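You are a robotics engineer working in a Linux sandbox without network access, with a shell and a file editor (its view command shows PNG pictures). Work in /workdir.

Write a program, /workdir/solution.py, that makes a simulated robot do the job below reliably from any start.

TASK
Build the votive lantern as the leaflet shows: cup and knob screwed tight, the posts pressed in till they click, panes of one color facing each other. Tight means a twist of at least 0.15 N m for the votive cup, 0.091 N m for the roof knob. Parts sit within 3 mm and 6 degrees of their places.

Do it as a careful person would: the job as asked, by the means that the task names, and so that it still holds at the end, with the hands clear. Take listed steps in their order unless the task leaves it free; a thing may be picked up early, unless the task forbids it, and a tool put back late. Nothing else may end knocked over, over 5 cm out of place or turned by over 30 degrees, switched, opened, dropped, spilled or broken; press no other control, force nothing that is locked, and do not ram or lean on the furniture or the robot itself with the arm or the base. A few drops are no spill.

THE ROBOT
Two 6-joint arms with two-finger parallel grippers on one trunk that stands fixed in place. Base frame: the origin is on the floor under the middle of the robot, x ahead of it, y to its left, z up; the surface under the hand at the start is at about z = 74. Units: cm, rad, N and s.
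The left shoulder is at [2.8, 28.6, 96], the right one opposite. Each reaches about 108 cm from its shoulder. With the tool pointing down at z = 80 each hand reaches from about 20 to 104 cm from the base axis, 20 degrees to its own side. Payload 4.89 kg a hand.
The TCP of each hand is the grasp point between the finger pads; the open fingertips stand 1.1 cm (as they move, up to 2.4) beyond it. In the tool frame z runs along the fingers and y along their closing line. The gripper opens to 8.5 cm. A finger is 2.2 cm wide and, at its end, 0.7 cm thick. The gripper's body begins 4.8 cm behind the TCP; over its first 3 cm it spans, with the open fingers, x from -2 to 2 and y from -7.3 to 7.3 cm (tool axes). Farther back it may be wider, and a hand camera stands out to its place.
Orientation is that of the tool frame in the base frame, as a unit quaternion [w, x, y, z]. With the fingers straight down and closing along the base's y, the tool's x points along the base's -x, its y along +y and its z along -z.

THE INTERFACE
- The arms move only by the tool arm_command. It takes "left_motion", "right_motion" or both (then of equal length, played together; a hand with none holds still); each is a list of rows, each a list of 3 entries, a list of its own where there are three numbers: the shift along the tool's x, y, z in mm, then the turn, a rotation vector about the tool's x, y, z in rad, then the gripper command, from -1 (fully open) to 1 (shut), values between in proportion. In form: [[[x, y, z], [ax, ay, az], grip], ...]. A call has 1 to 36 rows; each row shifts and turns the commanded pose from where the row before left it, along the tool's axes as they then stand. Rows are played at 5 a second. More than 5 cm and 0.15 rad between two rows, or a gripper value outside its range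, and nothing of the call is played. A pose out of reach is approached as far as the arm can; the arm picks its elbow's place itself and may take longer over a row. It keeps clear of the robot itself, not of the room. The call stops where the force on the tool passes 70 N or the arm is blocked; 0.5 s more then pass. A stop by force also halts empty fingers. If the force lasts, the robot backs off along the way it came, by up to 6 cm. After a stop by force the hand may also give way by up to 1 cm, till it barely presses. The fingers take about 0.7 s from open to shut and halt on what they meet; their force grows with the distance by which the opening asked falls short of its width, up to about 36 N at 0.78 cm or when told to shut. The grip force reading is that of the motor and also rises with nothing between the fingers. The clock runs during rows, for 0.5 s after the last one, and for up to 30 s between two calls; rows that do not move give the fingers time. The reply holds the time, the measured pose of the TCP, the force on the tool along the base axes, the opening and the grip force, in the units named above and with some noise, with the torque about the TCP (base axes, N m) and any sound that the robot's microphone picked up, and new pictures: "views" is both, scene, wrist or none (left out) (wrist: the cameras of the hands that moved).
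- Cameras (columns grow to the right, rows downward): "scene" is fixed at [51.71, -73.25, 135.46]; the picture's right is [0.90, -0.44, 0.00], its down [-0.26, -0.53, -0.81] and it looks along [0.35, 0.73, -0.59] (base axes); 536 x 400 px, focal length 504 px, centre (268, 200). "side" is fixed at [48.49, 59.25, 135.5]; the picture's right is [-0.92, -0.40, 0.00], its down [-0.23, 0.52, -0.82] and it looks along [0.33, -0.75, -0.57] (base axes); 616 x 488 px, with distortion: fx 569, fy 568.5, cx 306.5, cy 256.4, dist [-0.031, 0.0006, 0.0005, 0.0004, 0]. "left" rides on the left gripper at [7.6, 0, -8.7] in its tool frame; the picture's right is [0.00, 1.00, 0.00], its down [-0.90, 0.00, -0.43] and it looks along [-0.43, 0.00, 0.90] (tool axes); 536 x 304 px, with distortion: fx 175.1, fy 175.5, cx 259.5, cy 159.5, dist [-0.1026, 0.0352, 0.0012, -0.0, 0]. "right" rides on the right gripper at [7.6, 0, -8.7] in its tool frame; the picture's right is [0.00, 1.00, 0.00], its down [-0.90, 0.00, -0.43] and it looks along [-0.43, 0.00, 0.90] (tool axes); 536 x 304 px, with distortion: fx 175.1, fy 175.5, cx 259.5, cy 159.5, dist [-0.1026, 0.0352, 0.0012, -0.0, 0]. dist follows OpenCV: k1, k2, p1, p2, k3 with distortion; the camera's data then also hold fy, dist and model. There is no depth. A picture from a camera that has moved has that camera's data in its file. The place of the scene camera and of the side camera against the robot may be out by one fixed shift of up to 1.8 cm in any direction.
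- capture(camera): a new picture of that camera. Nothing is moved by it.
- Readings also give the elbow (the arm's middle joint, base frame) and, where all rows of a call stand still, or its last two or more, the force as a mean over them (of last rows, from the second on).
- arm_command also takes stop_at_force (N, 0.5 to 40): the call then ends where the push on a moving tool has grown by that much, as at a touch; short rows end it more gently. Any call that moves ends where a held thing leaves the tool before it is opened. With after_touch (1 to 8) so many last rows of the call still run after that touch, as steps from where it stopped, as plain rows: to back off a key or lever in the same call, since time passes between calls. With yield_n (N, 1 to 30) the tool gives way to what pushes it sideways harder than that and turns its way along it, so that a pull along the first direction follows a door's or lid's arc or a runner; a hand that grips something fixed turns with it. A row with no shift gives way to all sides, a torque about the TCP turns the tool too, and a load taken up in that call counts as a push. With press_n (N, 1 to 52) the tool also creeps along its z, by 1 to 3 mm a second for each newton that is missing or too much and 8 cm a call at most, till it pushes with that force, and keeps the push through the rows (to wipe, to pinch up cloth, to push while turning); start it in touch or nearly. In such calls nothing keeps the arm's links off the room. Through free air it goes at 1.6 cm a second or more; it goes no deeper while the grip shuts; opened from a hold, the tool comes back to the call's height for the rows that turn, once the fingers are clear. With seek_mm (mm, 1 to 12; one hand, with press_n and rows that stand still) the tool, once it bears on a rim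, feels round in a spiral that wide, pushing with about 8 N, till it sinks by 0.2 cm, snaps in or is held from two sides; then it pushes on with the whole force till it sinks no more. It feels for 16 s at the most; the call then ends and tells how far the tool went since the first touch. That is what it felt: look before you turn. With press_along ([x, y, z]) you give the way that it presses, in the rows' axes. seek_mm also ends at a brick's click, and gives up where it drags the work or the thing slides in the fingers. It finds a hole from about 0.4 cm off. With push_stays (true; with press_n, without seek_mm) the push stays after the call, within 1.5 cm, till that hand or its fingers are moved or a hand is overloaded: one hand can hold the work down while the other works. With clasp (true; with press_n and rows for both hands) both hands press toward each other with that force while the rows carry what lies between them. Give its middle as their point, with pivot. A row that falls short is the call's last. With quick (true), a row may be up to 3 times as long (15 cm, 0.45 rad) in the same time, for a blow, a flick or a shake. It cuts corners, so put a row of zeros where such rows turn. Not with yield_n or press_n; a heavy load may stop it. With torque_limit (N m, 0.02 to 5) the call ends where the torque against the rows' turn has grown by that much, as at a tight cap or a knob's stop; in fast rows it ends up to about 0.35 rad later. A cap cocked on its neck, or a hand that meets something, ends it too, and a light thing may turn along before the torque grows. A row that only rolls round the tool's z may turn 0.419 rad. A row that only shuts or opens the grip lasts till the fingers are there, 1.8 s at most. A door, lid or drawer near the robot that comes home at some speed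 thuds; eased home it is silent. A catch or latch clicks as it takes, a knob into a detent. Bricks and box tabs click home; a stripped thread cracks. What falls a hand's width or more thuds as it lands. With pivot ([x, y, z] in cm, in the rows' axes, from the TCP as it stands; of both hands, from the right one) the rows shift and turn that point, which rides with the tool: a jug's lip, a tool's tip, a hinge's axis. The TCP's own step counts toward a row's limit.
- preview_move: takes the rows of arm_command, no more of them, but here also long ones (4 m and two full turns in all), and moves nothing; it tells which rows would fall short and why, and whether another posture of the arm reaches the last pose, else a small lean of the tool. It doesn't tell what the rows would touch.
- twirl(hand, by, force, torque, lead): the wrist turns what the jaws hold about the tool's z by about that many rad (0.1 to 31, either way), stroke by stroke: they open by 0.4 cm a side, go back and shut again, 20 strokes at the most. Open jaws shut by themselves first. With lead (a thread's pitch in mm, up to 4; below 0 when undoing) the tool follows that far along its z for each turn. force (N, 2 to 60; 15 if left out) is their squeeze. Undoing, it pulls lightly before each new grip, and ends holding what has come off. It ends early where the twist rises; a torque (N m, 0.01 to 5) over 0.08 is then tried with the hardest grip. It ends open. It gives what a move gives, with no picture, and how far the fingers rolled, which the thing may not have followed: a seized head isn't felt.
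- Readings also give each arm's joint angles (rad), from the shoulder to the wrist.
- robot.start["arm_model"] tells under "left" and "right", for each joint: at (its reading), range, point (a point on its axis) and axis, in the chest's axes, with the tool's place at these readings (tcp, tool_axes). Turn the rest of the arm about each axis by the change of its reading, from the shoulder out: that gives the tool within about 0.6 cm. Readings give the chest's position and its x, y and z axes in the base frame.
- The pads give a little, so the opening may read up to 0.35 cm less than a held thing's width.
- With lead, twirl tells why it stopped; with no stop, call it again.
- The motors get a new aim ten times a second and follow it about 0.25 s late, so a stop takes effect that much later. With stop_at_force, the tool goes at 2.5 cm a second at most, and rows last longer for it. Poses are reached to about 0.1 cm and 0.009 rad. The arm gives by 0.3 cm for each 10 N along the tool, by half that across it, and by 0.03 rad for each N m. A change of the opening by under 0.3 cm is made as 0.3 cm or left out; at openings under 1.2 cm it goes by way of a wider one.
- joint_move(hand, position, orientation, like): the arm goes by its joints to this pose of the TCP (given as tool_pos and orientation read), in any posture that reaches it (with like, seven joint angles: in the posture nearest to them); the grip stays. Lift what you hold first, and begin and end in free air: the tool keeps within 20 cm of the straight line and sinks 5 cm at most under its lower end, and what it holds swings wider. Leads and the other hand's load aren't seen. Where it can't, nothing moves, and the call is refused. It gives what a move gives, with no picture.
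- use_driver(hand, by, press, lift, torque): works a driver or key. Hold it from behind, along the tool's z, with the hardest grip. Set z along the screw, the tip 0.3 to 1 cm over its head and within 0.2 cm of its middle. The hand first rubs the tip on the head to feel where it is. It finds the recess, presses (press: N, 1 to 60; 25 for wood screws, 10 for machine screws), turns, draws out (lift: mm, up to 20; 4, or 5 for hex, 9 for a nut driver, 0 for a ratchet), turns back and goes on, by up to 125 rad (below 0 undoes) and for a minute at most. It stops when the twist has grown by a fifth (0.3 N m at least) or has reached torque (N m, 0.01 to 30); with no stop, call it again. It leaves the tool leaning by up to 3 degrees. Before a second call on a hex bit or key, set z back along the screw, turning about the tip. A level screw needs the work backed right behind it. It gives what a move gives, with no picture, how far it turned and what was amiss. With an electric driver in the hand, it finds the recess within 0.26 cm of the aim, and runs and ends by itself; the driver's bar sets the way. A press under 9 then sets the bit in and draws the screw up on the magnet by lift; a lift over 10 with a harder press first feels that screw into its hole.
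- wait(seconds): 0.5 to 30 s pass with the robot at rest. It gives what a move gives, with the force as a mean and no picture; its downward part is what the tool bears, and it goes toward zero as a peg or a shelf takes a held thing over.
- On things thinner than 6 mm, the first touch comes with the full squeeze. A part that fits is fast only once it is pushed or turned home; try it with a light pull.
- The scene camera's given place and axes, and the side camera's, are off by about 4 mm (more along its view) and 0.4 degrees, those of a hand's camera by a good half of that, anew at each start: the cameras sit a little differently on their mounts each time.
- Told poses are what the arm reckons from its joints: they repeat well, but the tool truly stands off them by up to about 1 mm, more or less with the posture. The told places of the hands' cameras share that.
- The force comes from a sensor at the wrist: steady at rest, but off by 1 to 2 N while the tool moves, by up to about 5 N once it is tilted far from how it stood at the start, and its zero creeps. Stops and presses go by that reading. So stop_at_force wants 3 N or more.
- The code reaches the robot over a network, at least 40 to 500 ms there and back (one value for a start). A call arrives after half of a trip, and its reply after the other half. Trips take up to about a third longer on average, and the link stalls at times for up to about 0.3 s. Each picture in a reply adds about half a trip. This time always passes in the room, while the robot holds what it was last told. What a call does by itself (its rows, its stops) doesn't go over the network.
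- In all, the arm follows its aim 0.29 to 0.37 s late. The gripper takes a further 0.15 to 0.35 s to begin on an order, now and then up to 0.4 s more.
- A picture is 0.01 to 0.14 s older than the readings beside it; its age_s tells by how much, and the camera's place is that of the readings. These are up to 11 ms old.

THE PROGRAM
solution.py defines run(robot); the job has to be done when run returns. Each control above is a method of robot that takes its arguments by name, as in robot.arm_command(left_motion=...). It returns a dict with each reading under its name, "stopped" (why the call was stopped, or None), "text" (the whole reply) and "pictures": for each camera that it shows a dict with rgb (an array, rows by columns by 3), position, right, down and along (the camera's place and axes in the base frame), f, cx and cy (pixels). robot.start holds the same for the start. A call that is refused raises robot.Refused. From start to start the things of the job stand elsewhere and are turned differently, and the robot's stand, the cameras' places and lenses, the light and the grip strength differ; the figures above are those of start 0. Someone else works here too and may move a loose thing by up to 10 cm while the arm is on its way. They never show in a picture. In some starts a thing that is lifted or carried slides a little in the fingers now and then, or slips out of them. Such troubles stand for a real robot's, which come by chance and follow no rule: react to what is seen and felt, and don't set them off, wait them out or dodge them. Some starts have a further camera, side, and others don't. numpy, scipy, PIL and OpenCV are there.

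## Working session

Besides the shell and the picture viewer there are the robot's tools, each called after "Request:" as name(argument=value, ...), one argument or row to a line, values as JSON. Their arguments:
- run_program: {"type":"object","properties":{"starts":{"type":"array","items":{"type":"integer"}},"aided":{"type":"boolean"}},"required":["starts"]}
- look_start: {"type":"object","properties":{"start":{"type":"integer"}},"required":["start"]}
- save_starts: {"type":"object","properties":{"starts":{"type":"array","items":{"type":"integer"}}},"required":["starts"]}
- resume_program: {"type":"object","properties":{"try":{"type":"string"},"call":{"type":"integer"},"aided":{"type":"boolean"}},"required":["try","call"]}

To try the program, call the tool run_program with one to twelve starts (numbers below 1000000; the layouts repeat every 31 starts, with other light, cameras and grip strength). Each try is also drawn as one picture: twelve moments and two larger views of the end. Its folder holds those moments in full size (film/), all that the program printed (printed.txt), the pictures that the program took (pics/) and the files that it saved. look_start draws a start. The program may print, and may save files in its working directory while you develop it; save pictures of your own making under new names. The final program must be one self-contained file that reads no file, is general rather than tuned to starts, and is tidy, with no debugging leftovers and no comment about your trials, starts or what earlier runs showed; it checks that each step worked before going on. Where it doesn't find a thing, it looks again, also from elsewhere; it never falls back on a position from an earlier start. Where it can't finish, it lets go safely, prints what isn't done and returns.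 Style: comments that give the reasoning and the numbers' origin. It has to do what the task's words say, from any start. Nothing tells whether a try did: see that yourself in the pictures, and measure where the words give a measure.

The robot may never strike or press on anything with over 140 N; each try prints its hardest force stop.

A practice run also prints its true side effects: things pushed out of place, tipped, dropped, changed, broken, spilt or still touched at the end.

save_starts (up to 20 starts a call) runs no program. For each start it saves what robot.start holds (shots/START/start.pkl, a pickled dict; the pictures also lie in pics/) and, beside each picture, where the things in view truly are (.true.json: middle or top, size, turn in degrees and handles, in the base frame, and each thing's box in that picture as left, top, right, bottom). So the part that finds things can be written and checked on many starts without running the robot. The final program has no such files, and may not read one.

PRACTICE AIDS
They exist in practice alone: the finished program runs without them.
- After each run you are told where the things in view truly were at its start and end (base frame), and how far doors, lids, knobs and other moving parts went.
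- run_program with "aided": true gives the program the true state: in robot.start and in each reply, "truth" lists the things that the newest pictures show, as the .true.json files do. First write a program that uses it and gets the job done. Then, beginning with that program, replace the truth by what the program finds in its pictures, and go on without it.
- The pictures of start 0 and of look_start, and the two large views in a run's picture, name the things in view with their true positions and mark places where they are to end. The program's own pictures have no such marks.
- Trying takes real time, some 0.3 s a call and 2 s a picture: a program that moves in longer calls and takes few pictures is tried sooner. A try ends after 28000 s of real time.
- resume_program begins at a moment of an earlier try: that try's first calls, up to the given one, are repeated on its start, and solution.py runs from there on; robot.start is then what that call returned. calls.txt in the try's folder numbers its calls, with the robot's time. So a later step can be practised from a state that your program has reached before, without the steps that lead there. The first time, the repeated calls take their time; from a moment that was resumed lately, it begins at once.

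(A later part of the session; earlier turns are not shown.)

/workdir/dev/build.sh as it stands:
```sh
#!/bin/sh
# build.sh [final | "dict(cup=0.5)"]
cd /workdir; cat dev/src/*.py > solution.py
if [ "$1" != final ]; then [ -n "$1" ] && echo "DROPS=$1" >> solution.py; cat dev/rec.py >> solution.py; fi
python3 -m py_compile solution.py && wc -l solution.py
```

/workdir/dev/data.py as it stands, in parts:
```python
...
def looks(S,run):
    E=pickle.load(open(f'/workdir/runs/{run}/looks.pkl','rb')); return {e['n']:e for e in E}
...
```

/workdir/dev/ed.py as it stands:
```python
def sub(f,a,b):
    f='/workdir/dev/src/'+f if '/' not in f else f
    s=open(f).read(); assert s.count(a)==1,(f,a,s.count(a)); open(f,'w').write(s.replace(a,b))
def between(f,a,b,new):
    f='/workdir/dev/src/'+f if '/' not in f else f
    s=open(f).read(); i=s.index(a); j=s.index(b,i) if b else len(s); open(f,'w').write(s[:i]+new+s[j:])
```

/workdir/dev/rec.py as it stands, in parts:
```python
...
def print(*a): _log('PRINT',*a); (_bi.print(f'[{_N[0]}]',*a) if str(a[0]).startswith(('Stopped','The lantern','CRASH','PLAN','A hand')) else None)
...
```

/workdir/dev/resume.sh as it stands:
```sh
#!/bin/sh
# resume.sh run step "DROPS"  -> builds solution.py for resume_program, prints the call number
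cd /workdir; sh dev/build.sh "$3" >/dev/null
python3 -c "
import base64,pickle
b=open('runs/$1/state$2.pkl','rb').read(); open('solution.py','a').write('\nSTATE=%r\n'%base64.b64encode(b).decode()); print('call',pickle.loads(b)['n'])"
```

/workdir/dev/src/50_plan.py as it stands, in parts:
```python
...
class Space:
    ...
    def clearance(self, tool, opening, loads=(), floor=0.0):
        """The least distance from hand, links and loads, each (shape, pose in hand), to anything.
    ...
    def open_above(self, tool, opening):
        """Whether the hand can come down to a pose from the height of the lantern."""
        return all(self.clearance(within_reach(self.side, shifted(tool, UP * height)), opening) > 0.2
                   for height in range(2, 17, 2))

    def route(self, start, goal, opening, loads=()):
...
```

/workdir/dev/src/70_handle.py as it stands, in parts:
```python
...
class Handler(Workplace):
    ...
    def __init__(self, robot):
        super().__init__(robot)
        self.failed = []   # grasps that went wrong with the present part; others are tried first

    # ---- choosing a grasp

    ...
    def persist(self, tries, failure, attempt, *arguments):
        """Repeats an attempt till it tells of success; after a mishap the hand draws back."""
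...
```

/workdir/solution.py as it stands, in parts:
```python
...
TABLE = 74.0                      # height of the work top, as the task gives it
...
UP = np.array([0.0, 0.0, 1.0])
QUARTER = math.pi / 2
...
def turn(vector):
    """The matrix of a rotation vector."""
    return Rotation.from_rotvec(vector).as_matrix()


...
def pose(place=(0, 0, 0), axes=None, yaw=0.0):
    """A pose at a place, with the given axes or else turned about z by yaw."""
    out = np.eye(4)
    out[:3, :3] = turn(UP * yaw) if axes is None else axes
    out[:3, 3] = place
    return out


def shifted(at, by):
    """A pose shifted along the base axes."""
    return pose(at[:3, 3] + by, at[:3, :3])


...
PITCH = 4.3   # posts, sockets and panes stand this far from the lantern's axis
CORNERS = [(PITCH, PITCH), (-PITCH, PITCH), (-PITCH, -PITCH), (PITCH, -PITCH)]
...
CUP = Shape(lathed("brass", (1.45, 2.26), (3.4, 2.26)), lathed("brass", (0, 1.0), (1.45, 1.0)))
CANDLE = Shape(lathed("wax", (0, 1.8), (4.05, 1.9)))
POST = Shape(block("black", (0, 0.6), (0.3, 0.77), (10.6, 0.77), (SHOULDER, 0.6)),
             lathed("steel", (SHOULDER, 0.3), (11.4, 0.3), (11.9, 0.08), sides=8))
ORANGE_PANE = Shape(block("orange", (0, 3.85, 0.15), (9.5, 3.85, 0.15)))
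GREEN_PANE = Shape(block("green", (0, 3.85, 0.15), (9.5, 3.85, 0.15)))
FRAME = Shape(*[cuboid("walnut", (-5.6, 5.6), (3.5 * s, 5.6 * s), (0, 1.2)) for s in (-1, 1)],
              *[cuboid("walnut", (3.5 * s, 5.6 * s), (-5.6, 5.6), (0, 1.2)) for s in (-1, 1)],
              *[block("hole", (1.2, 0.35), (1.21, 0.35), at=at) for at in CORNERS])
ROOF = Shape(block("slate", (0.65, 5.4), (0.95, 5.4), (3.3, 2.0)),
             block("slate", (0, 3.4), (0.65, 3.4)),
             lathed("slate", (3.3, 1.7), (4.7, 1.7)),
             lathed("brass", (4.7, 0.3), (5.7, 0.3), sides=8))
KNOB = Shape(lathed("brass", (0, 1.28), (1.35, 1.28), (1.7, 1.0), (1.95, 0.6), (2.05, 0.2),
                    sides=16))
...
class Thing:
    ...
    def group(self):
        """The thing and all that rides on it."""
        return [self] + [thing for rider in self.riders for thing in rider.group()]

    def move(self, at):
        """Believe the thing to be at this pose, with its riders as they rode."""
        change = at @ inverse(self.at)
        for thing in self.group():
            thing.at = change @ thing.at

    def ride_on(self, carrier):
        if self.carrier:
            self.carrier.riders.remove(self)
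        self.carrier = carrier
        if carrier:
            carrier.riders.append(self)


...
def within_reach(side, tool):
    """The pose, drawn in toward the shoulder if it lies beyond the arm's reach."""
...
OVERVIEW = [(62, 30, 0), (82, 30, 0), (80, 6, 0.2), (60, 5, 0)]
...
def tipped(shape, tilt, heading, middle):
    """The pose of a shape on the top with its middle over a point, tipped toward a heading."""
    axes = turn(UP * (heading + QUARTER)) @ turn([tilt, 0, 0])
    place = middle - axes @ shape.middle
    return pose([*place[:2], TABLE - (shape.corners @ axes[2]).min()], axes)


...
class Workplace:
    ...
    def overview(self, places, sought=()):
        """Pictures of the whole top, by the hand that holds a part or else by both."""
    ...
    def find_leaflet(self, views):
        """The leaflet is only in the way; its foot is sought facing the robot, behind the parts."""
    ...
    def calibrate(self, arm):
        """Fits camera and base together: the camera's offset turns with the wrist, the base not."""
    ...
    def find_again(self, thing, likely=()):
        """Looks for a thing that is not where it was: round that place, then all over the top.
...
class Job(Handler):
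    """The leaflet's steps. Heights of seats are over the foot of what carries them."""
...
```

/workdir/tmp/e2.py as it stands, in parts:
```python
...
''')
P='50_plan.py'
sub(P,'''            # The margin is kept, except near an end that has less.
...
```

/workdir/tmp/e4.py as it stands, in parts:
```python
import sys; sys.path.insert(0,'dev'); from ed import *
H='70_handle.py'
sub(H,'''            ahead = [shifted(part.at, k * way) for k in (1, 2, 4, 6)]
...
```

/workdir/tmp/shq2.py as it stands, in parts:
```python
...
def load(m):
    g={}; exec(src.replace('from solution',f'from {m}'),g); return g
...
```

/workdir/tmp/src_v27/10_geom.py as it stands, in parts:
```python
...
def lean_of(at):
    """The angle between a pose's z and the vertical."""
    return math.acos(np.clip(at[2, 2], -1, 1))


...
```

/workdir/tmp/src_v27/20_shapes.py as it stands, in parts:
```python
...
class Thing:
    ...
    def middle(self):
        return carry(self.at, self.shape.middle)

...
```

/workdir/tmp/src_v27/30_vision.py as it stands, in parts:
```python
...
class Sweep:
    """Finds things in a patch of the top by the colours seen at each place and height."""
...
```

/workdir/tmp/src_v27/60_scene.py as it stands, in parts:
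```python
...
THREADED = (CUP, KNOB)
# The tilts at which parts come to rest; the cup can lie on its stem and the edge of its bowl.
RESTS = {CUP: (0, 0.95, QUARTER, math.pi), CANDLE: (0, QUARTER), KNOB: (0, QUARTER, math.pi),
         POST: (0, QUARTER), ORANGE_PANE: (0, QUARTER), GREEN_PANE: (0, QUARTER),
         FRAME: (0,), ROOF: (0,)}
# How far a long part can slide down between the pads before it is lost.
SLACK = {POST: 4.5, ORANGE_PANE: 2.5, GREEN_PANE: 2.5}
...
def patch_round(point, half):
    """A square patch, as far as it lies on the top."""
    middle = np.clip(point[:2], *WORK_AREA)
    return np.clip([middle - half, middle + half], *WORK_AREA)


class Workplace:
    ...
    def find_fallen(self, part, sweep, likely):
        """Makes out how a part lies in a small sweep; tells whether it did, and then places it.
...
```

```bash
cd /workdir; python3 - <<'E'
import sys; sys.path.insert(0,'dev')
from ed import *
sub('50_plan.py','''        return all(self.clearance(within_reach(self.side, shifted(tool, UP * height)), opening) > 0.2
                   for height in range(2, 17, 2))
''','''        way = [within_reach(self.side, shifted(tool, UP * height)) for height in range(2, 17, 2)]
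        return all(self.clearance(at, opening) > 0.2 for at in way)
''')
E
sh dev/build.sh; cat >> solution.py <<'E'
def _mine(j):
    def setup():
        j.base.move(pose([76.2,5.4,TABLE],yaw=math.radians(-80))); B=j.base.at
        j.holder.move(pose([76.1,26.9,TABLE],yaw=math.radians(10))); j.rack.move(pose([86.4,-20.9,TABLE],yaw=math.radians(-109)))
        for p,(x,y) in zip(j.posts,CORNERS): p.at=B@pose([x,y,1.8]); p.ride_on(j.base)
        for p,s in zip(j.panes,(1,0,3,2)): p.at=B@pose(yaw=s*QUARTER)@pose([0,PITCH,3.0]); p.ride_on(j.base)
        for t,z in((j.cup,3),(j.candle,4.6),(j.frame,12.7),(j.roof,13.2)): t.at=B@pose(UP*z); t.ride_on(j.base)
        j.known=j.base.group()+[j.holder,j.rack,j.knob]
        j.knob.at=tipped(KNOB,QUARTER,1.0,np.array([83.9,7.6,0]))
        j.find_leaflet(j.overview(OVERVIEW))
        for a in j.arms: j.calibrate(a)
        j.find_again(j.knob,[j.knob.at])
    return [('setup',setup),('knob',j.fit_knob)]
Job.steps=_mine
E
```

```text
2063 solution.py
```

Request:
resume_program(
  try="036_start128",
  call=419,
  aided=true,
)

```text
start 128: the program ran to its end; ended at 2246 s after 219 calls; force stops 0; side effects: none; picture: runs/037_start128/film.png
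truly, at the start (base frame, cm): lantern base middle [76.2, 5.4, 76.0], turned -80.0 degrees; votive candle middle [59.9, 8.1, 76.1], turned 138.0 degrees; orange glass pane middle [80.2, -18.7, 79.3], turned -109.0 degrees; green glass pane middle [84.4, -20.1, 79.3], turned -109.0 degrees; orange glass pane middle [88.5, -21.6, 79.3], turned -109.0 degrees; green glass pane middle [92.7, -23.0, 79.3], turned -109.0 degrees; lantern top frame middle [93.0, 13.5, 74.6], turned -100.0 degrees; lantern roof middle [92.3, -5.1, 76.8], turned 8.0 degrees; votive cup middle [63.8, -5.1, 75.7], turned 97.0 degrees; lantern post middle [68.7, 25.6, 80.5], turned 10.0 degrees; lantern post middle [73.6, 26.5, 80.5], turned 10.0 degrees; lantern post middle [78.6, 27.3, 80.5], turned 10.0 degrees; lantern post middle [83.5, 28.2, 80.5], turned 10.0 degrees; roof knob middle [98.5, 34.0, 75.0], turned 28.0 degrees; lantern post holder middle [76.1, 26.9, 75.2], turned 10.0 degrees; glass pane holder middle [86.4, -20.9, 75.1], turned -109.0 degrees
truly, at the end (base frame, cm): lantern base middle [76.2, 5.4, 76.0], turned -80.0 degrees; votive candle middle [76.2, 5.4, 80.8], turned 133.0 degrees; orange glass pane middle [75.5, 9.6, 81.7], turned -170.0 degrees; green glass pane middle [72.0, 4.6, 81.7], turned -80.0 degrees; orange glass pane middle [77.0, 1.1, 81.7], turned -170.0 degrees; green glass pane middle [80.5, 6.1, 81.7], turned -80.0 degrees; lantern top frame middle [76.3, 5.4, 87.3], turned -79.0 degrees; lantern roof middle [76.3, 5.4, 90.1], turned 12.0 degrees; votive cup middle [76.2, 5.4, 78.7], turned 102.0 degrees; lantern post middle [81.2, 1.9, 81.8], turned 10.0 degrees; lantern post middle [79.7, 10.3, 81.8], turned 10.0 degrees; lantern post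 middle [72.8, 0.4, 81.8], turned 10.0 degrees; lantern post middle [71.2, 8.8, 81.8], turned 10.0 degrees; roof knob middle [76.3, 5.4, 93.0], turned 3.0 degrees
[218] The lantern is built.
```

```bash
cd /workdir; grep -E "GRASP|SHOVE|PRINT|fallen|lower|touch" runs/037_start128/trace.txt | cut -c1-165; tail -1 runs/026_start51/calls.txt; sh dev/resume.sh 026_start51 6 "{'fresh':1,'only':1}"
```

```text
[ 31  1444] PRINT Looking for the knob.
[ 37  1461]   fallen knob True [83.93  7.6  75.28] axis [ 0.54  0.84 -0.  ] err [ 0.03 -0.   -0.02] yaw 0.0 tilt 90.0/112 cpu 0.2
[ 37  1461] GRASP none knob cpu 9.4
[ 37  1461] GRASP none knob cpu 9.5
[ 37  1461] PRINT Looking for the knob.
[ 43  1496]   fallen knob True [83.96  7.58 75.28] axis [ 0.54  0.84 -0.  ] err [ 0.06 -0.02 -0.02] yaw 0.0 tilt 90.0/112 cpu 0.2
[ 43  1496] SHOVE knob
[ 49  1538] PRINT Looking for the knob.
[ 62  1573]   fallen knob True [83.56 16.23 75.02] axis [-0. -0. -1.] err [-0.04  0.03  0.02] yaw 0.0 tilt 180.0/180 cpu 3.5
[ 62  1573] PRINT Trouble: no hand could take the knob as it lay.
[ 63  1578] GRASP none knob cpu 19.3
[ 63  1578] GRASP knob left [83.56 16.23 75.02] w 2.55 z 1.0 spare lean 0.90 spare 4.2 roll 2.3 cpu 21.2
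[ 77  1646]     arm_c l [58.11, 1.66, 77.07] F [0.4, -2.1, 2.4] T [0.2, -0.08, -0.23] op 2.56 ['touch']
[ 77  1646]   lower knob -0.55
[ 80  1651] PRINT Looking for the knob.
[ 92  1683]   fallen knob True [54.49  3.53 75.02] axis [ 0. -0. -1.] err [-0.01  0.03  0.02] yaw 0.0 tilt 180.0/180 cpu 3.3
[ 92  1683] GRASP none knob cpu 17.4
[ 92  1683] GRASP knob left [54.49  3.53 75.02] w 2.55 z 1.0 spare lean 0.90 spare 40.1 roll -0.6 cpu 32.2
[104  1739]     arm_c l [58.07, 1.72, 77.01] F [0.2, -1.6, 3.1] T [0.11, -0.05, -0.17] op 2.48 ['touch']
[104  1739]   lower knob -0.61
[107  1744] PRINT Looking for the knob.
[119  1776]   fallen knob True [53.99  6.77 75.02] axis [ 0. -0. -1.] err [ 0.09  0.17 -0.28] yaw 0.0 tilt 180.0/112 cpu 3.5
[119  1776] GRASP none knob cpu 17.4
[119  1776] GRASP knob left [53.99  6.77 75.02] w 2.55 z 1.0 spare lean 0.90 spare 43.7 roll -0.5 cpu 33.2
[131  1831]     arm_c l [58.06, 1.68, 77.12] F [0.5, -1.4, 2.0] T [0.08, -0.11, -0.13] op 2.76 ['touch']
[131  1831]   lower knob -0.51
[134  1836] PRINT Looking for the knob.
[146  1868]   fallen knob True [55.9   2.71 75.02] axis [ 0.  0. -1.] err [ 0.    0.21 -0.18] yaw 0.0 tilt 180.0/115 cpu 3.4
[146  1868] GRASP none knob cpu 18.7
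[146  1868] GRASP knob left [55.9   2.71 75.02] w 2.55 z 1.0 spare lean 0.90 spare 39.0 roll -0.6 cpu 32.7
[148  1903] PRINT Looking for the knob.
[160  1935]   fallen knob True [55.9   2.7  75.02] axis [ 0.  0. -1.] err [ 0.    0.2  -0.18] yaw 0.0 tilt 180.0/115 cpu 3.2
[160  1935] GRASP none knob cpu 18.0
[160  1935] GRASP knob left [55.9   2.7  75.02] w 2.55 z 1.0 spare lean 0.90 spare 39.0 roll -0.6 cpu 32.9
[166  1977] PRINT Trouble: the fingers closed to 2.0 cm on the knob.
[168  1980] PRINT Looking for the knob.
[181  2014]   fallen knob True [55.87  2.67 75.28] axis [ 0.06 -1.    0.  ] err [-0.03 -0.03 -0.02] yaw 0.0 tilt 90.0/90 cpu 3.5
[181  2014] GRASP knob left [55.87  2.67 75.28] w 2.55 z 1.4 lean 0.90 spare 11.5 roll 0.6 cpu 3.8
[193  2051]     arm_c l [75.44, 6.3, 95.38] F [-0.1, -0.5, 3.4] T [0.17, 0.17, 0.02] op 2.59 ['touch']
[193  2051]   lower knob 0.08
[214  2235] PRINT The knob is tight: 0.17 N m.
[218  2241] PRINT The lantern is built.
613 1729.6 s arm_command
call 491
```

Request:
resume_program(
  try="026_start51",
  call=613,
  aided=true,
)

```text
start 51: the program ran to its end; ended at 1805 s after 27 calls; force stops 0; side effects: none; picture: runs/038_start51/film.png
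truly, at the start (base frame, cm): lantern base middle [77.3, 0.8, 76.0], turned -89.0 degrees; votive candle middle [78.5, -10.9, 76.1], turned -41.0 degrees; orange glass pane middle [72.5, -29.4, 79.3], turned -57.0 degrees; green glass pane middle [76.2, -27.1, 79.3], turned -57.0 degrees; orange glass pane middle [79.9, -24.7, 79.3], turned -57.0 degrees; green glass pane middle [83.6, -22.3, 79.3], turned -57.0 degrees; lantern top frame middle [93.5, 7.5, 74.6], turned -82.0 degrees; lantern roof middle [94.1, -8.7, 76.8], turned -86.0 degrees; votive cup middle [59.8, 6.2, 75.7], turned 168.0 degrees; lantern post middle [76.2, 19.0, 80.5], turned 1.0 degrees; lantern post middle [81.2, 19.1, 80.5], turned 1.0 degrees; lantern post middle [86.2, 19.2, 80.5], turned 1.0 degrees; lantern post middle [91.2, 19.4, 80.5], turned 1.0 degrees; roof knob middle [68.0, 18.9, 75.0], turned -135.0 degrees
truly, at the end (base frame, cm): lantern base middle [77.2, 0.8, 76.0], turned -89.0 degrees; votive candle middle [77.3, 0.8, 80.8], turned -40.0 degrees; orange glass pane middle [77.1, 5.1, 81.7], turned 1.0 degrees; green glass pane middle [72.9, 0.7, 81.7], turned -89.0 degrees; orange glass pane middle [77.3, -3.5, 81.7], turned 1.0 degrees; green glass pane middle [81.5, 0.9, 81.7], turned -89.0 degrees; lantern top frame middle [77.2, 0.7, 87.3], turned 1.0 degrees; lantern roof middle [94.1, -8.7, 76.9], turned -86.0 degrees; votive cup middle [77.2, 0.8, 78.7], turned 130.0 degrees; lantern post middle [81.6, -3.4, 81.8], turned 1.0 degrees; lantern post middle [81.5, 5.2, 81.8], turned 2.0 degrees; lantern post middle [73.0, -3.6, 81.8], turned 1.0 degrees; lantern post middle [72.9, 5.0, 81.8], turned 1.0 degrees; roof knob middle [68.0, 18.9, 75.0], turned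 -135.0 degrees
[0] PLAN {} {} [] []
[517] The lantern is built.
```

```bash
cd /workdir; cat tmp/ff.py
```

```text
import sys,time; sys.path.insert(0,'tmp'); from cases import *
S=lib(); np.set_printoptions(precision=2,suppress=True,linewidth=200)
class W(S.Handler):
    def __init__(s,T): s.known=T; s.leaflet=([t for t in T if t.name=='leaflet'] or [None])[0]
def setup(c,which):
    V=[replay(S,e) for e in c[which]]; T=V[-1][1]; part=S.Thing(c['name'],shapes(S)[c['name']],c['before']); return W(T+[part]),part,[v for v,_ in V]
def one(c):
    x=c['truth']; p=np.array(x['centre']); t0=time.process_time()
    w,part,V=setup(c,'far'); r=part.shape.radius
    far=S.Sweep(V,S.patch_round(p+[3,-2,0],13+r)).tumbled(part.shape)
    fd=[(round(float(q),2),round(float(np.linalg.norm(S.carry(at,part.shape.middle)-p)),1)) for q,at in far]
    w,part,V=setup(c,'near'); fd.append(round(float(S.Sweep(V,S.patch_round(p+[.5,.5,0],4+r)).tumbled(part.shape,1)[0][0]),2)); SC=fd.pop(); ok=w.find_fallen(part,S.Sweep(V,S.patch_round(p+[.5,.5,0],4+r)),c['likely'])
    tilt=math.degrees(S.lean_of(part.at)); tt=x['tilt']
    if part.shape in(*S.PANES,S.FRAME): tilt=min(tilt,180-tilt); tt=min(tt,180-tt)
    err=np.linalg.norm(part.middle()-p); good=ok and err<0.35 and abs(tilt-tt)<8
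    sh=np.mean(np.abs(np.concatenate([S.outline(part,v,w.known,0.15)[2] for v in V]+[[9]]))<1.2)
    return good,f"{'ok ' if good else 'BAD'} {c['name']:11s} {c['run'][1:3]}s{c['run'][9:]:3s} n{c['near'][0]['n']} {p} tilt {tt:.0f}/{tilt:.0f} found {ok} err {err:.2f} share {sh:.2f} far {fd} near {SC} cpu {time.process_time()-t0:.0f}",min([d for q,d in fd if q>0.45] or [9])<5 and SC>0.5
if __name__=='__main__':
    import multiprocessing as mp
    C=sorted([c for c in cases(S) if not sys.argv[2:] or c['name'] in sys.argv[2:]],key=lambda c:c['name'])
    with mp.Pool(2) as P: R=P.map(one,C,1)
    for g,l,f in R:
        if not g or not f or sys.argv[1]=='all': print(l)
    print(sum(g for g,_,_ in R),'of',len(R))
```

```bash
cd /workdir; export OMP_NUM_THREADS=1; grep -E "GRASP|SHOVE|PRINT|fallen" runs/038_start51/trace.txt | cut -c1-150; sh dev/build.sh final; python3 tmp/ff.py all knob | cut -c1-90; echo ---; sed -i 's/KNOB: (0, QUARTER, math.pi),/KNOB: (0, QUARTER, 1.97, math.pi),/' dev/src/60_scene.py; sh dev/build.sh final;  python3 tmp/ff.py all knob | cut -c1-90
```

```text
[  0     0] PRINT PLAN {} {} [] []
[491     0] GRASP frame left [93.23  7.2  74.6 ] w 2.1 z 0.6 lean 0.15 spare 4.2 roll -0.3 cpu 0.2
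[493  1738] PRINT Looking for the frame.
[499  1754] GRASP frame left [90.37  2.85 74.6 ] w 2.1 z 0.6 lean 0.15 spare 4.8 roll 2.9 cpu 0.4
[517  1799] PRINT The lantern is built.
1912 solution.py
ok  knob        20s25  n81 [63.7 -2.5 75.3] tilt 90/90 found True err 0.09 share 0.99 far 
ok  knob        20s27  n217 [65.2 10.  75. ] tilt 0/0 found True err 0.09 share 0.96 far [
ok  knob        20s30  n144 [70.2 18.3 75. ] tilt 0/0 found True err 0.03 share 0.88 far [
ok  knob        20s31  n80 [91.  23.5 75. ] tilt 0/0 found True err 0.07 share 0.91 far [(
ok  knob        20s37  n53 [104.   13.6  75.3] tilt 90/90 found True err 0.08 share 0.88 f
ok  knob        19s22  n464 [ 92.6 -22.   75.3] tilt 90/90 found True err 0.16 share 0.94 
6 of 6
---
1912 solution.py
ok  knob        20s25  n81 [63.7 -2.5 75.3] tilt 90/90 found True err 0.09 share 0.99 far 
ok  knob        20s27  n217 [65.2 10.  75. ] tilt 0/0 found True err 0.09 share 0.96 far [
ok  knob        20s30  n144 [70.2 18.3 75. ] tilt 0/0 found True err 0.03 share 0.88 far [
ok  knob        20s31  n80 [91.  23.5 75. ] tilt 0/0 found True err 0.07 share 0.91 far [(
ok  knob        20s37  n53 [104.   13.6  75.3] tilt 90/90 found True err 0.08 share 0.88 f
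ok  knob        19s22  n464 [ 92.6 -22.   75.3] tilt 90/90 found True err 0.16 share 0.94 
6 of 6
```

```bash
cd /workdir; export OMP_NUM_THREADS=1; head -3 runs/027_start51/calls.txt; grep -n -E "SHOVE|fallen|GRASP" runs/027_start51/trace.txt | cut -c1-130 | head -14; grep -E "fallen frame|TRUTH new place lantern top" runs/026_start51/trace.txt | cut -c1-140 | head -8; cat > tmp/k112.py <<'E'
import sys,pickle; sys.path.insert(0,'tmp'); from ff import *
E=pickle.load(open('runs/037_start128/looks.pkl','rb'))
for n in (37,43,62,92,119,146,160,181):
    near=[e for e in E if e['n']<=n][-3:]
    x=[t for e in near for t in e['truth'] if t['name']=='roof knob'][-1]; p=np.array(x['centre'])
    c=dict(name='knob',before=S.pose([70,0,74]),near=near); out=[]
    for rests in ((0,S.QUARTER,math.pi),(0,S.QUARTER,1.97,math.pi)):
        S.RESTS[S.KNOB]=rests; w,part,V=setup(c,'near'); ok=w.find_fallen(part,S.Sweep(V,S.patch_round(p+[.3,.3,0],6)),[]); out.append((ok,round(math.degrees(S.lean_of(part.at))),round(float(np.linalg.norm(part.middle()-p)),2)))
    print(n,x['tilt'],out,flush=True)
E
python3 tmp/k112.py
```

```text
1 1.9 s arm_command
2 4.1 s arm_command
3 5.6 s arm_command
3:[491     0] GRASP frame left [93.23  7.2  74.6 ] w 2.1 z 0.6 lean 0.15 spare 4.2 roll -0.3 cpu 0.2
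9:[505  1773]   fallen frame False [93.23  7.2  74.6 ] axis [0. 0. 1.] err [ 8.13  3.3  -5.  ] yaw 9.4 tilt 0.0/90 cpu 11.2
11:[512  1808]   fallen frame False [93.23  7.2  74.6 ] axis [0. 0. 1.] err [ 8.13  3.3  -5.  ] yaw 9.4 tilt 0.0/90 cpu 9.0
15:[536  1883]   fallen frame False [93.23  7.2  74.6 ] axis [0. 0. 1.] err [ 8.13  3.3  -5.  ] yaw 9.4 tilt 0.0/90 cpu 9.1
17:[542  1909]   fallen frame False [93.23  7.2  74.6 ] axis [0. 0. 1.] err [ 8.13  3.3  -5.  ] yaw 9.4 tilt 0.0/90 cpu 10.9
21:[566  1994]   fallen frame False [93.23  7.2  74.6 ] axis [0. 0. 1.] err [ 8.13  3.3  -5.  ] yaw 9.4 tilt 0.0/90 cpu 8.8
23:[572  2019]   fallen frame False [93.23  7.2  74.6 ] axis [0. 0. 1.] err [ 8.13  3.3  -5.  ] yaw 9.4 tilt 0.0/90 cpu 11.7
25:[573  2034] GRASP frame left [93.23  7.2  74.6 ] w 2.1 z 0.6 lean 0.15 spare 4.2 roll -0.3 cpu 0.2
31:[588  2083]   fallen frame False [93.23  7.2  74.6 ] axis [0. 0. 1.] err [ 8.13  3.3  -5.  ] yaw 9.4 tilt 0.0/90 cpu 11.4
33:[595  2118]   fallen frame False [93.23  7.2  74.6 ] axis [0. 0. 1.] err [ 8.13  3.3  -5.  ] yaw 9.4 tilt 0.0/90 cpu 9.1
37:[619  2193]   fallen frame False [93.23  7.2  74.6 ] axis [0. 0. 1.] err [ 8.13  3.3  -5.  ] yaw 9.4 tilt 0.0/90 cpu 9.0
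39:[625  2219]   fallen frame False [93.23  7.2  74.6 ] axis [0. 0. 1.] err [ 8.13  3.3  -5.  ] yaw 9.4 tilt 0.0/90 cpu 11.2
43:[649  2304]   fallen frame False [93.23  7.2  74.6 ] axis [0. 0. 1.] err [ 8.13  3.3  -5.  ] yaw 9.4 tilt 0.0/90 cpu 9.6
45:[655  2331]   fallen frame False [93.23  7.2  74.6 ] axis [0. 0. 1.] err [ 8.13  3.3  -5.  ] yaw 9.4 tilt 0.0/90 cpu 11.9
[511  1368]   TRUTH new place lantern top frame [83.7, 7.6, 79.6] -88.0 80
[521  1395]   fallen frame True [83.63  7.56 79.45] axis [-0.99 -0.03 -0.16] err [-0.07 -0.04 -0.15] yaw -0.6 tilt 99.0/80 cpu 9.4
[533  1442]   fallen frame True [83.62  7.55 79.45] axis [-0.99 -0.03 -0.16] err [-0.08 -0.05 -0.15] yaw -0.7 tilt 99.0/80 cpu 9.5
[546  1490]   fallen frame True [83.65  7.57 79.45] axis [-0.99 -0.03 -0.16] err [-0.05 -0.03 -0.15] yaw -0.3 tilt 99.0/80 cpu 8.2
[559  1538]   fallen frame True [83.63  7.59 79.45] axis [-0.99 -0.03 -0.16] err [-0.07 -0.01 -0.15] yaw -0.4 tilt 99.0/80 cpu 9.2
[572  1586]   fallen frame True [83.67  7.58 79.45] axis [-0.99 -0.04 -0.16] err [-0.03 -0.02 -0.15] yaw -0.2 tilt 99.0/80 cpu 0.3
[585  1625]   fallen frame True [83.59  7.53 79.45] axis [-0.99 -0.03 -0.16] err [-0.11 -0.07 -0.15] yaw -0.7 tilt 99.0/80 cpu 9.0
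[598  1673]   fallen frame True [83.6   7.54 79.45] axis [-0.99 -0.03 -0.16] err [-0.1  -0.06 -0.15] yaw -0.7 tilt 99.0/80 cpu 9.4
37 112 [(False, 0, 15.84), (False, 0, 15.84)]
43 112 [(False, 0, 15.84), (False, 0, 15.84)]
62 180 [(True, 180, 0.04), (True, 180, 0.04)]
92 180 [(True, 180, 0.03), (True, 180, 0.03)]
119 112 [(True, 0, 0.28), (True, 113, 0.1)]
146 115 [(True, 180, 0.27), (True, 113, 0.13)]
160 115 [(True, 180, 0.27), (True, 113, 0.14)]
181 90 [(True, 90, 0.04), (True, 90, 0.04)]
```

```bash
cd /workdir; python3 - <<'E'
import sys; sys.path.insert(0,'dev')
from ed import *
between('60_scene.py','# The tilts at which parts','# How far a long part','''# The tilts at which parts come to rest; the cup can lie on its stem and the edge of its bowl,
# and the knob on the shoulder of its dome.
RESTS = {CUP: (0, 0.95, QUARTER, math.pi), KNOB: (0, QUARTER, 1.97, math.pi),
         CANDLE: (0, QUARTER), POST: (0, QUARTER), ORANGE_PANE: (0, QUARTER),
         GREEN_PANE: (0, QUARTER), FRAME: (0,), ROOF: (0,)}
''')
sub('70_handle.py','''        self.failed = []
        self.persist(8, f"the {part.name} could not be put in its place", self.transfer, part, seat)
''','''        """A part that has fallen may have to be moved and turned over several times."""
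        self.failed = []
        failure = f"the {part.name} could not be put in its place"
        self.persist(12, failure, self.transfer, part, seat)
''')
E
sh dev/resume.sh 026_start51 6 "{'fresh':1,'only':1}"; cat >> solution.py <<'E'
_ff=Job.fit_frame
def _ff2(j):
    j.frame.at=pose([83.6,7.6,79.45],turn([0,-1.73,0]))@pose(-FRAME.middle); j.busy=j.arms[0]; j.find_again(j.frame,[j.frame.at]); _ff(j)
Job.fit_frame=_ff2
E
sed -n '/^\[ *5[12][0-9]/p' runs/026_start51/trace.txt | cut -c1-120 | head
```

```text
call 491
[511  1368]   TRUTH new place lantern top frame [83.7, 7.6, 79.6] -88.0 80
[515  1378]   tumbled [(0.63, array([83.42, 10.81, 80.87]), array([0.98, 0.07, 0.18])), (0.58, array([ 76.56, -18.3 ,  8
[521  1395]   tumbled [(0.79, array([83.74,  7.14, 79.84]), array([0.99, 0.02, 0.17]))]
[521  1395]   fallen frame True [83.63  7.56 79.45] axis [-0.99 -0.03 -0.16] err [-0.07 -0.04 -0.15] yaw -0.6 tilt 99.0/
[521  1395] GRASP none frame cpu 0.6
[521  1395] GRASP none frame cpu 0.6
[521  1395] PRINT Looking for the frame.
[527  1424]   tumbled [(0.79, array([83.52,  8.02, 79.61]), array([-0.99, -0.04, -0.15])), (0.52, array([83.1 , 18.77, 8
```

Request:
resume_program(
  try="026_start51",
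  call=521,
  aided=true,
)

```text
start 51: the program ran to its end; ended at 1578 s after 62 calls; force stops 0; side effects: none; picture: runs/039_start51/film.png
truly, at the start (base frame, cm): lantern base middle [77.3, 0.8, 76.0], turned -89.0 degrees; votive candle middle [78.5, -10.9, 76.1], turned -41.0 degrees; orange glass pane middle [72.5, -29.4, 79.3], turned -57.0 degrees; green glass pane middle [76.2, -27.1, 79.3], turned -57.0 degrees; orange glass pane middle [79.9, -24.7, 79.3], turned -57.0 degrees; green glass pane middle [83.6, -22.3, 79.3], turned -57.0 degrees; lantern top frame middle [93.5, 7.5, 74.6], turned -82.0 degrees; lantern roof middle [94.1, -8.7, 76.8], turned -86.0 degrees; votive cup middle [59.8, 6.2, 75.7], turned 168.0 degrees; lantern post middle [76.2, 19.0, 80.5], turned 1.0 degrees; lantern post middle [81.2, 19.1, 80.5], turned 1.0 degrees; lantern post middle [86.2, 19.2, 80.5], turned 1.0 degrees; lantern post middle [91.2, 19.4, 80.5], turned 1.0 degrees; roof knob middle [68.0, 18.9, 75.0], turned -135.0 degrees
truly, at the end (base frame, cm): lantern base middle [77.2, 0.8, 76.0], turned -89.0 degrees; votive candle middle [77.3, 0.8, 80.8], turned -40.0 degrees; orange glass pane middle [77.1, 5.1, 81.7], turned 1.0 degrees; green glass pane middle [72.9, 0.7, 81.7], turned -89.0 degrees; orange glass pane middle [77.3, -3.5, 81.7], turned 1.0 degrees; green glass pane middle [81.5, 0.9, 81.7], turned -89.0 degrees; lantern top frame middle [77.2, 0.8, 87.3], turned -89.0 degrees; lantern roof middle [94.1, -8.7, 76.9], turned -86.0 degrees; votive cup middle [77.2, 0.8, 78.7], turned 130.0 degrees; lantern post middle [81.6, -3.4, 81.8], turned 1.0 degrees; lantern post middle [81.5, 5.2, 81.8], turned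 2.0 degrees; lantern post middle [73.0, -3.6, 81.8], turned 1.0 degrees; lantern post middle [72.9, 5.0, 81.8], turned 1.0 degrees; roof knob middle [68.0, 18.9, 75.0], turned -135.0 degrees
[0] PLAN {} {} [] []
[552] The lantern is built.
```

```bash
cd /workdir; grep -E "GRASP|SHOVE|PRINT|fallen" runs/039_start51/trace.txt | cut -c1-130; sh dev/build.sh final; cp solution.py tmp/final_v28.py; rm -rf tmp/src_v28; cp -r dev/src tmp/src_v28; md5sum solution.py; awk 'length>100' solution.py; diff tmp/final_v27.py solution.py; grep -n -i -E "open\(|pickle|truth|STATE|DROPS" solution.py
```

```text
[  0     0] PRINT PLAN {} {} [] []
[491     0] PRINT Looking for the frame.
[503  1431]   fallen frame True [83.65  7.57 79.45] axis [-0.99 -0.03 -0.16] err [-0.05 -0.03 -0.15] yaw -0.5 tilt 99.1/80 cpu 0.3
[503  1431] GRASP none frame cpu 0.6
[503  1431] GRASP none frame cpu 0.6
[503  1431] PRINT Looking for the frame.
[515  1469]   fallen frame True [83.65  7.54 79.45] axis [-0.99 -0.03 -0.16] err [-0.05 -0.06 -0.15] yaw -0.1 tilt 99.1/80 cpu 0.3
[515  1469] SHOVE frame
[520  1490] PRINT Looking for the frame.
[533  1524]   fallen frame True [91.07  7.83 74.6 ] axis [0. 0. 1.] err [-0.13  0.03  0.  ] yaw -0.2 tilt 0.0/180 cpu 8.3
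[533  1524] PRINT Trouble: no hand could take the frame as it lay.
[534  1534] GRASP frame left [91.07  7.83 74.6 ] w 2.1 z 0.6 lean 0.00 spare 2.6 roll -0.2 cpu 0.3
[552  1572] PRINT The lantern is built.
1915 solution.py
a509b4322bbe4f0486ed98b5a80169f0  solution.py
872a873,877
>     def open_above(self, tool, opening):
>         """Whether the hand can come down to a pose from the height of the lantern."""
>         way = [within_reach(self.side, shifted(tool, UP * height)) for height in range(2, 17, 2)]
>         return all(self.clearance(at, opening) > 0.2 for at in way)
> 
945,948c950,954
< # The tilts at which parts come to rest; the cup can lie on its stem and the edge of its bowl.
< RESTS = {CUP: (0, 0.95, QUARTER, math.pi), CANDLE: (0, QUARTER), KNOB: (0, QUARTER, math.pi),
<          POST: (0, QUARTER), ORANGE_PANE: (0, QUARTER), GREEN_PANE: (0, QUARTER),
<          FRAME: (0,), ROOF: (0,)}
---
> # The tilts at which parts come to rest; the cup can lie on its stem and the edge of its bowl,
> # and the knob on the shoulder of its dome.
> RESTS = {CUP: (0, 0.95, QUARTER, math.pi), KNOB: (0, QUARTER, 1.97, math.pi),
>          CANDLE: (0, QUARTER), POST: (0, QUARTER), ORANGE_PANE: (0, QUARTER),
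>          GREEN_PANE: (0, QUARTER), FRAME: (0,), ROOF: (0,)}
1449,1450c1455,1458
<         for way, share, lean, arm, closing in itertools.product(
<                 sorted(ANY_WAY, key=room)[:-7:-1], (1, 0.6, 0), LEANS, self.arms, ANY_WAY[::3]):
---
>         # The better half of the ways includes those along the thing that the part lies against.
>         ways = sorted(ANY_WAY, key=room, reverse=True)[:len(ANY_WAY) // 2 + 1]
>         for share, way, lean, arm, closing in itertools.product(
>                 (1, 0.6, 0), ways, LEANS, self.arms, ANY_WAY):
1457c1465,1466
<                     and min(spaces[arm].clearance(at, 0.0, floor=1) for at in stops) > 0.2):
---
>                     and all(spaces[arm].clearance(at, 0.0, floor=1) > 0.2 for at in stops)
>                     and spaces[arm].open_above(stops[0], 0.0)):
1681a1691
>         """A part that has fallen may have to be moved and turned over several times."""
1683c1693,1694
<         self.persist(8, f"the {part.name} could not be put in its place", self.transfer, part, seat)
---
>         failure = f"the {part.name} could not be put in its place"
>         self.persist(12, failure, self.transfer, part, seat)
```

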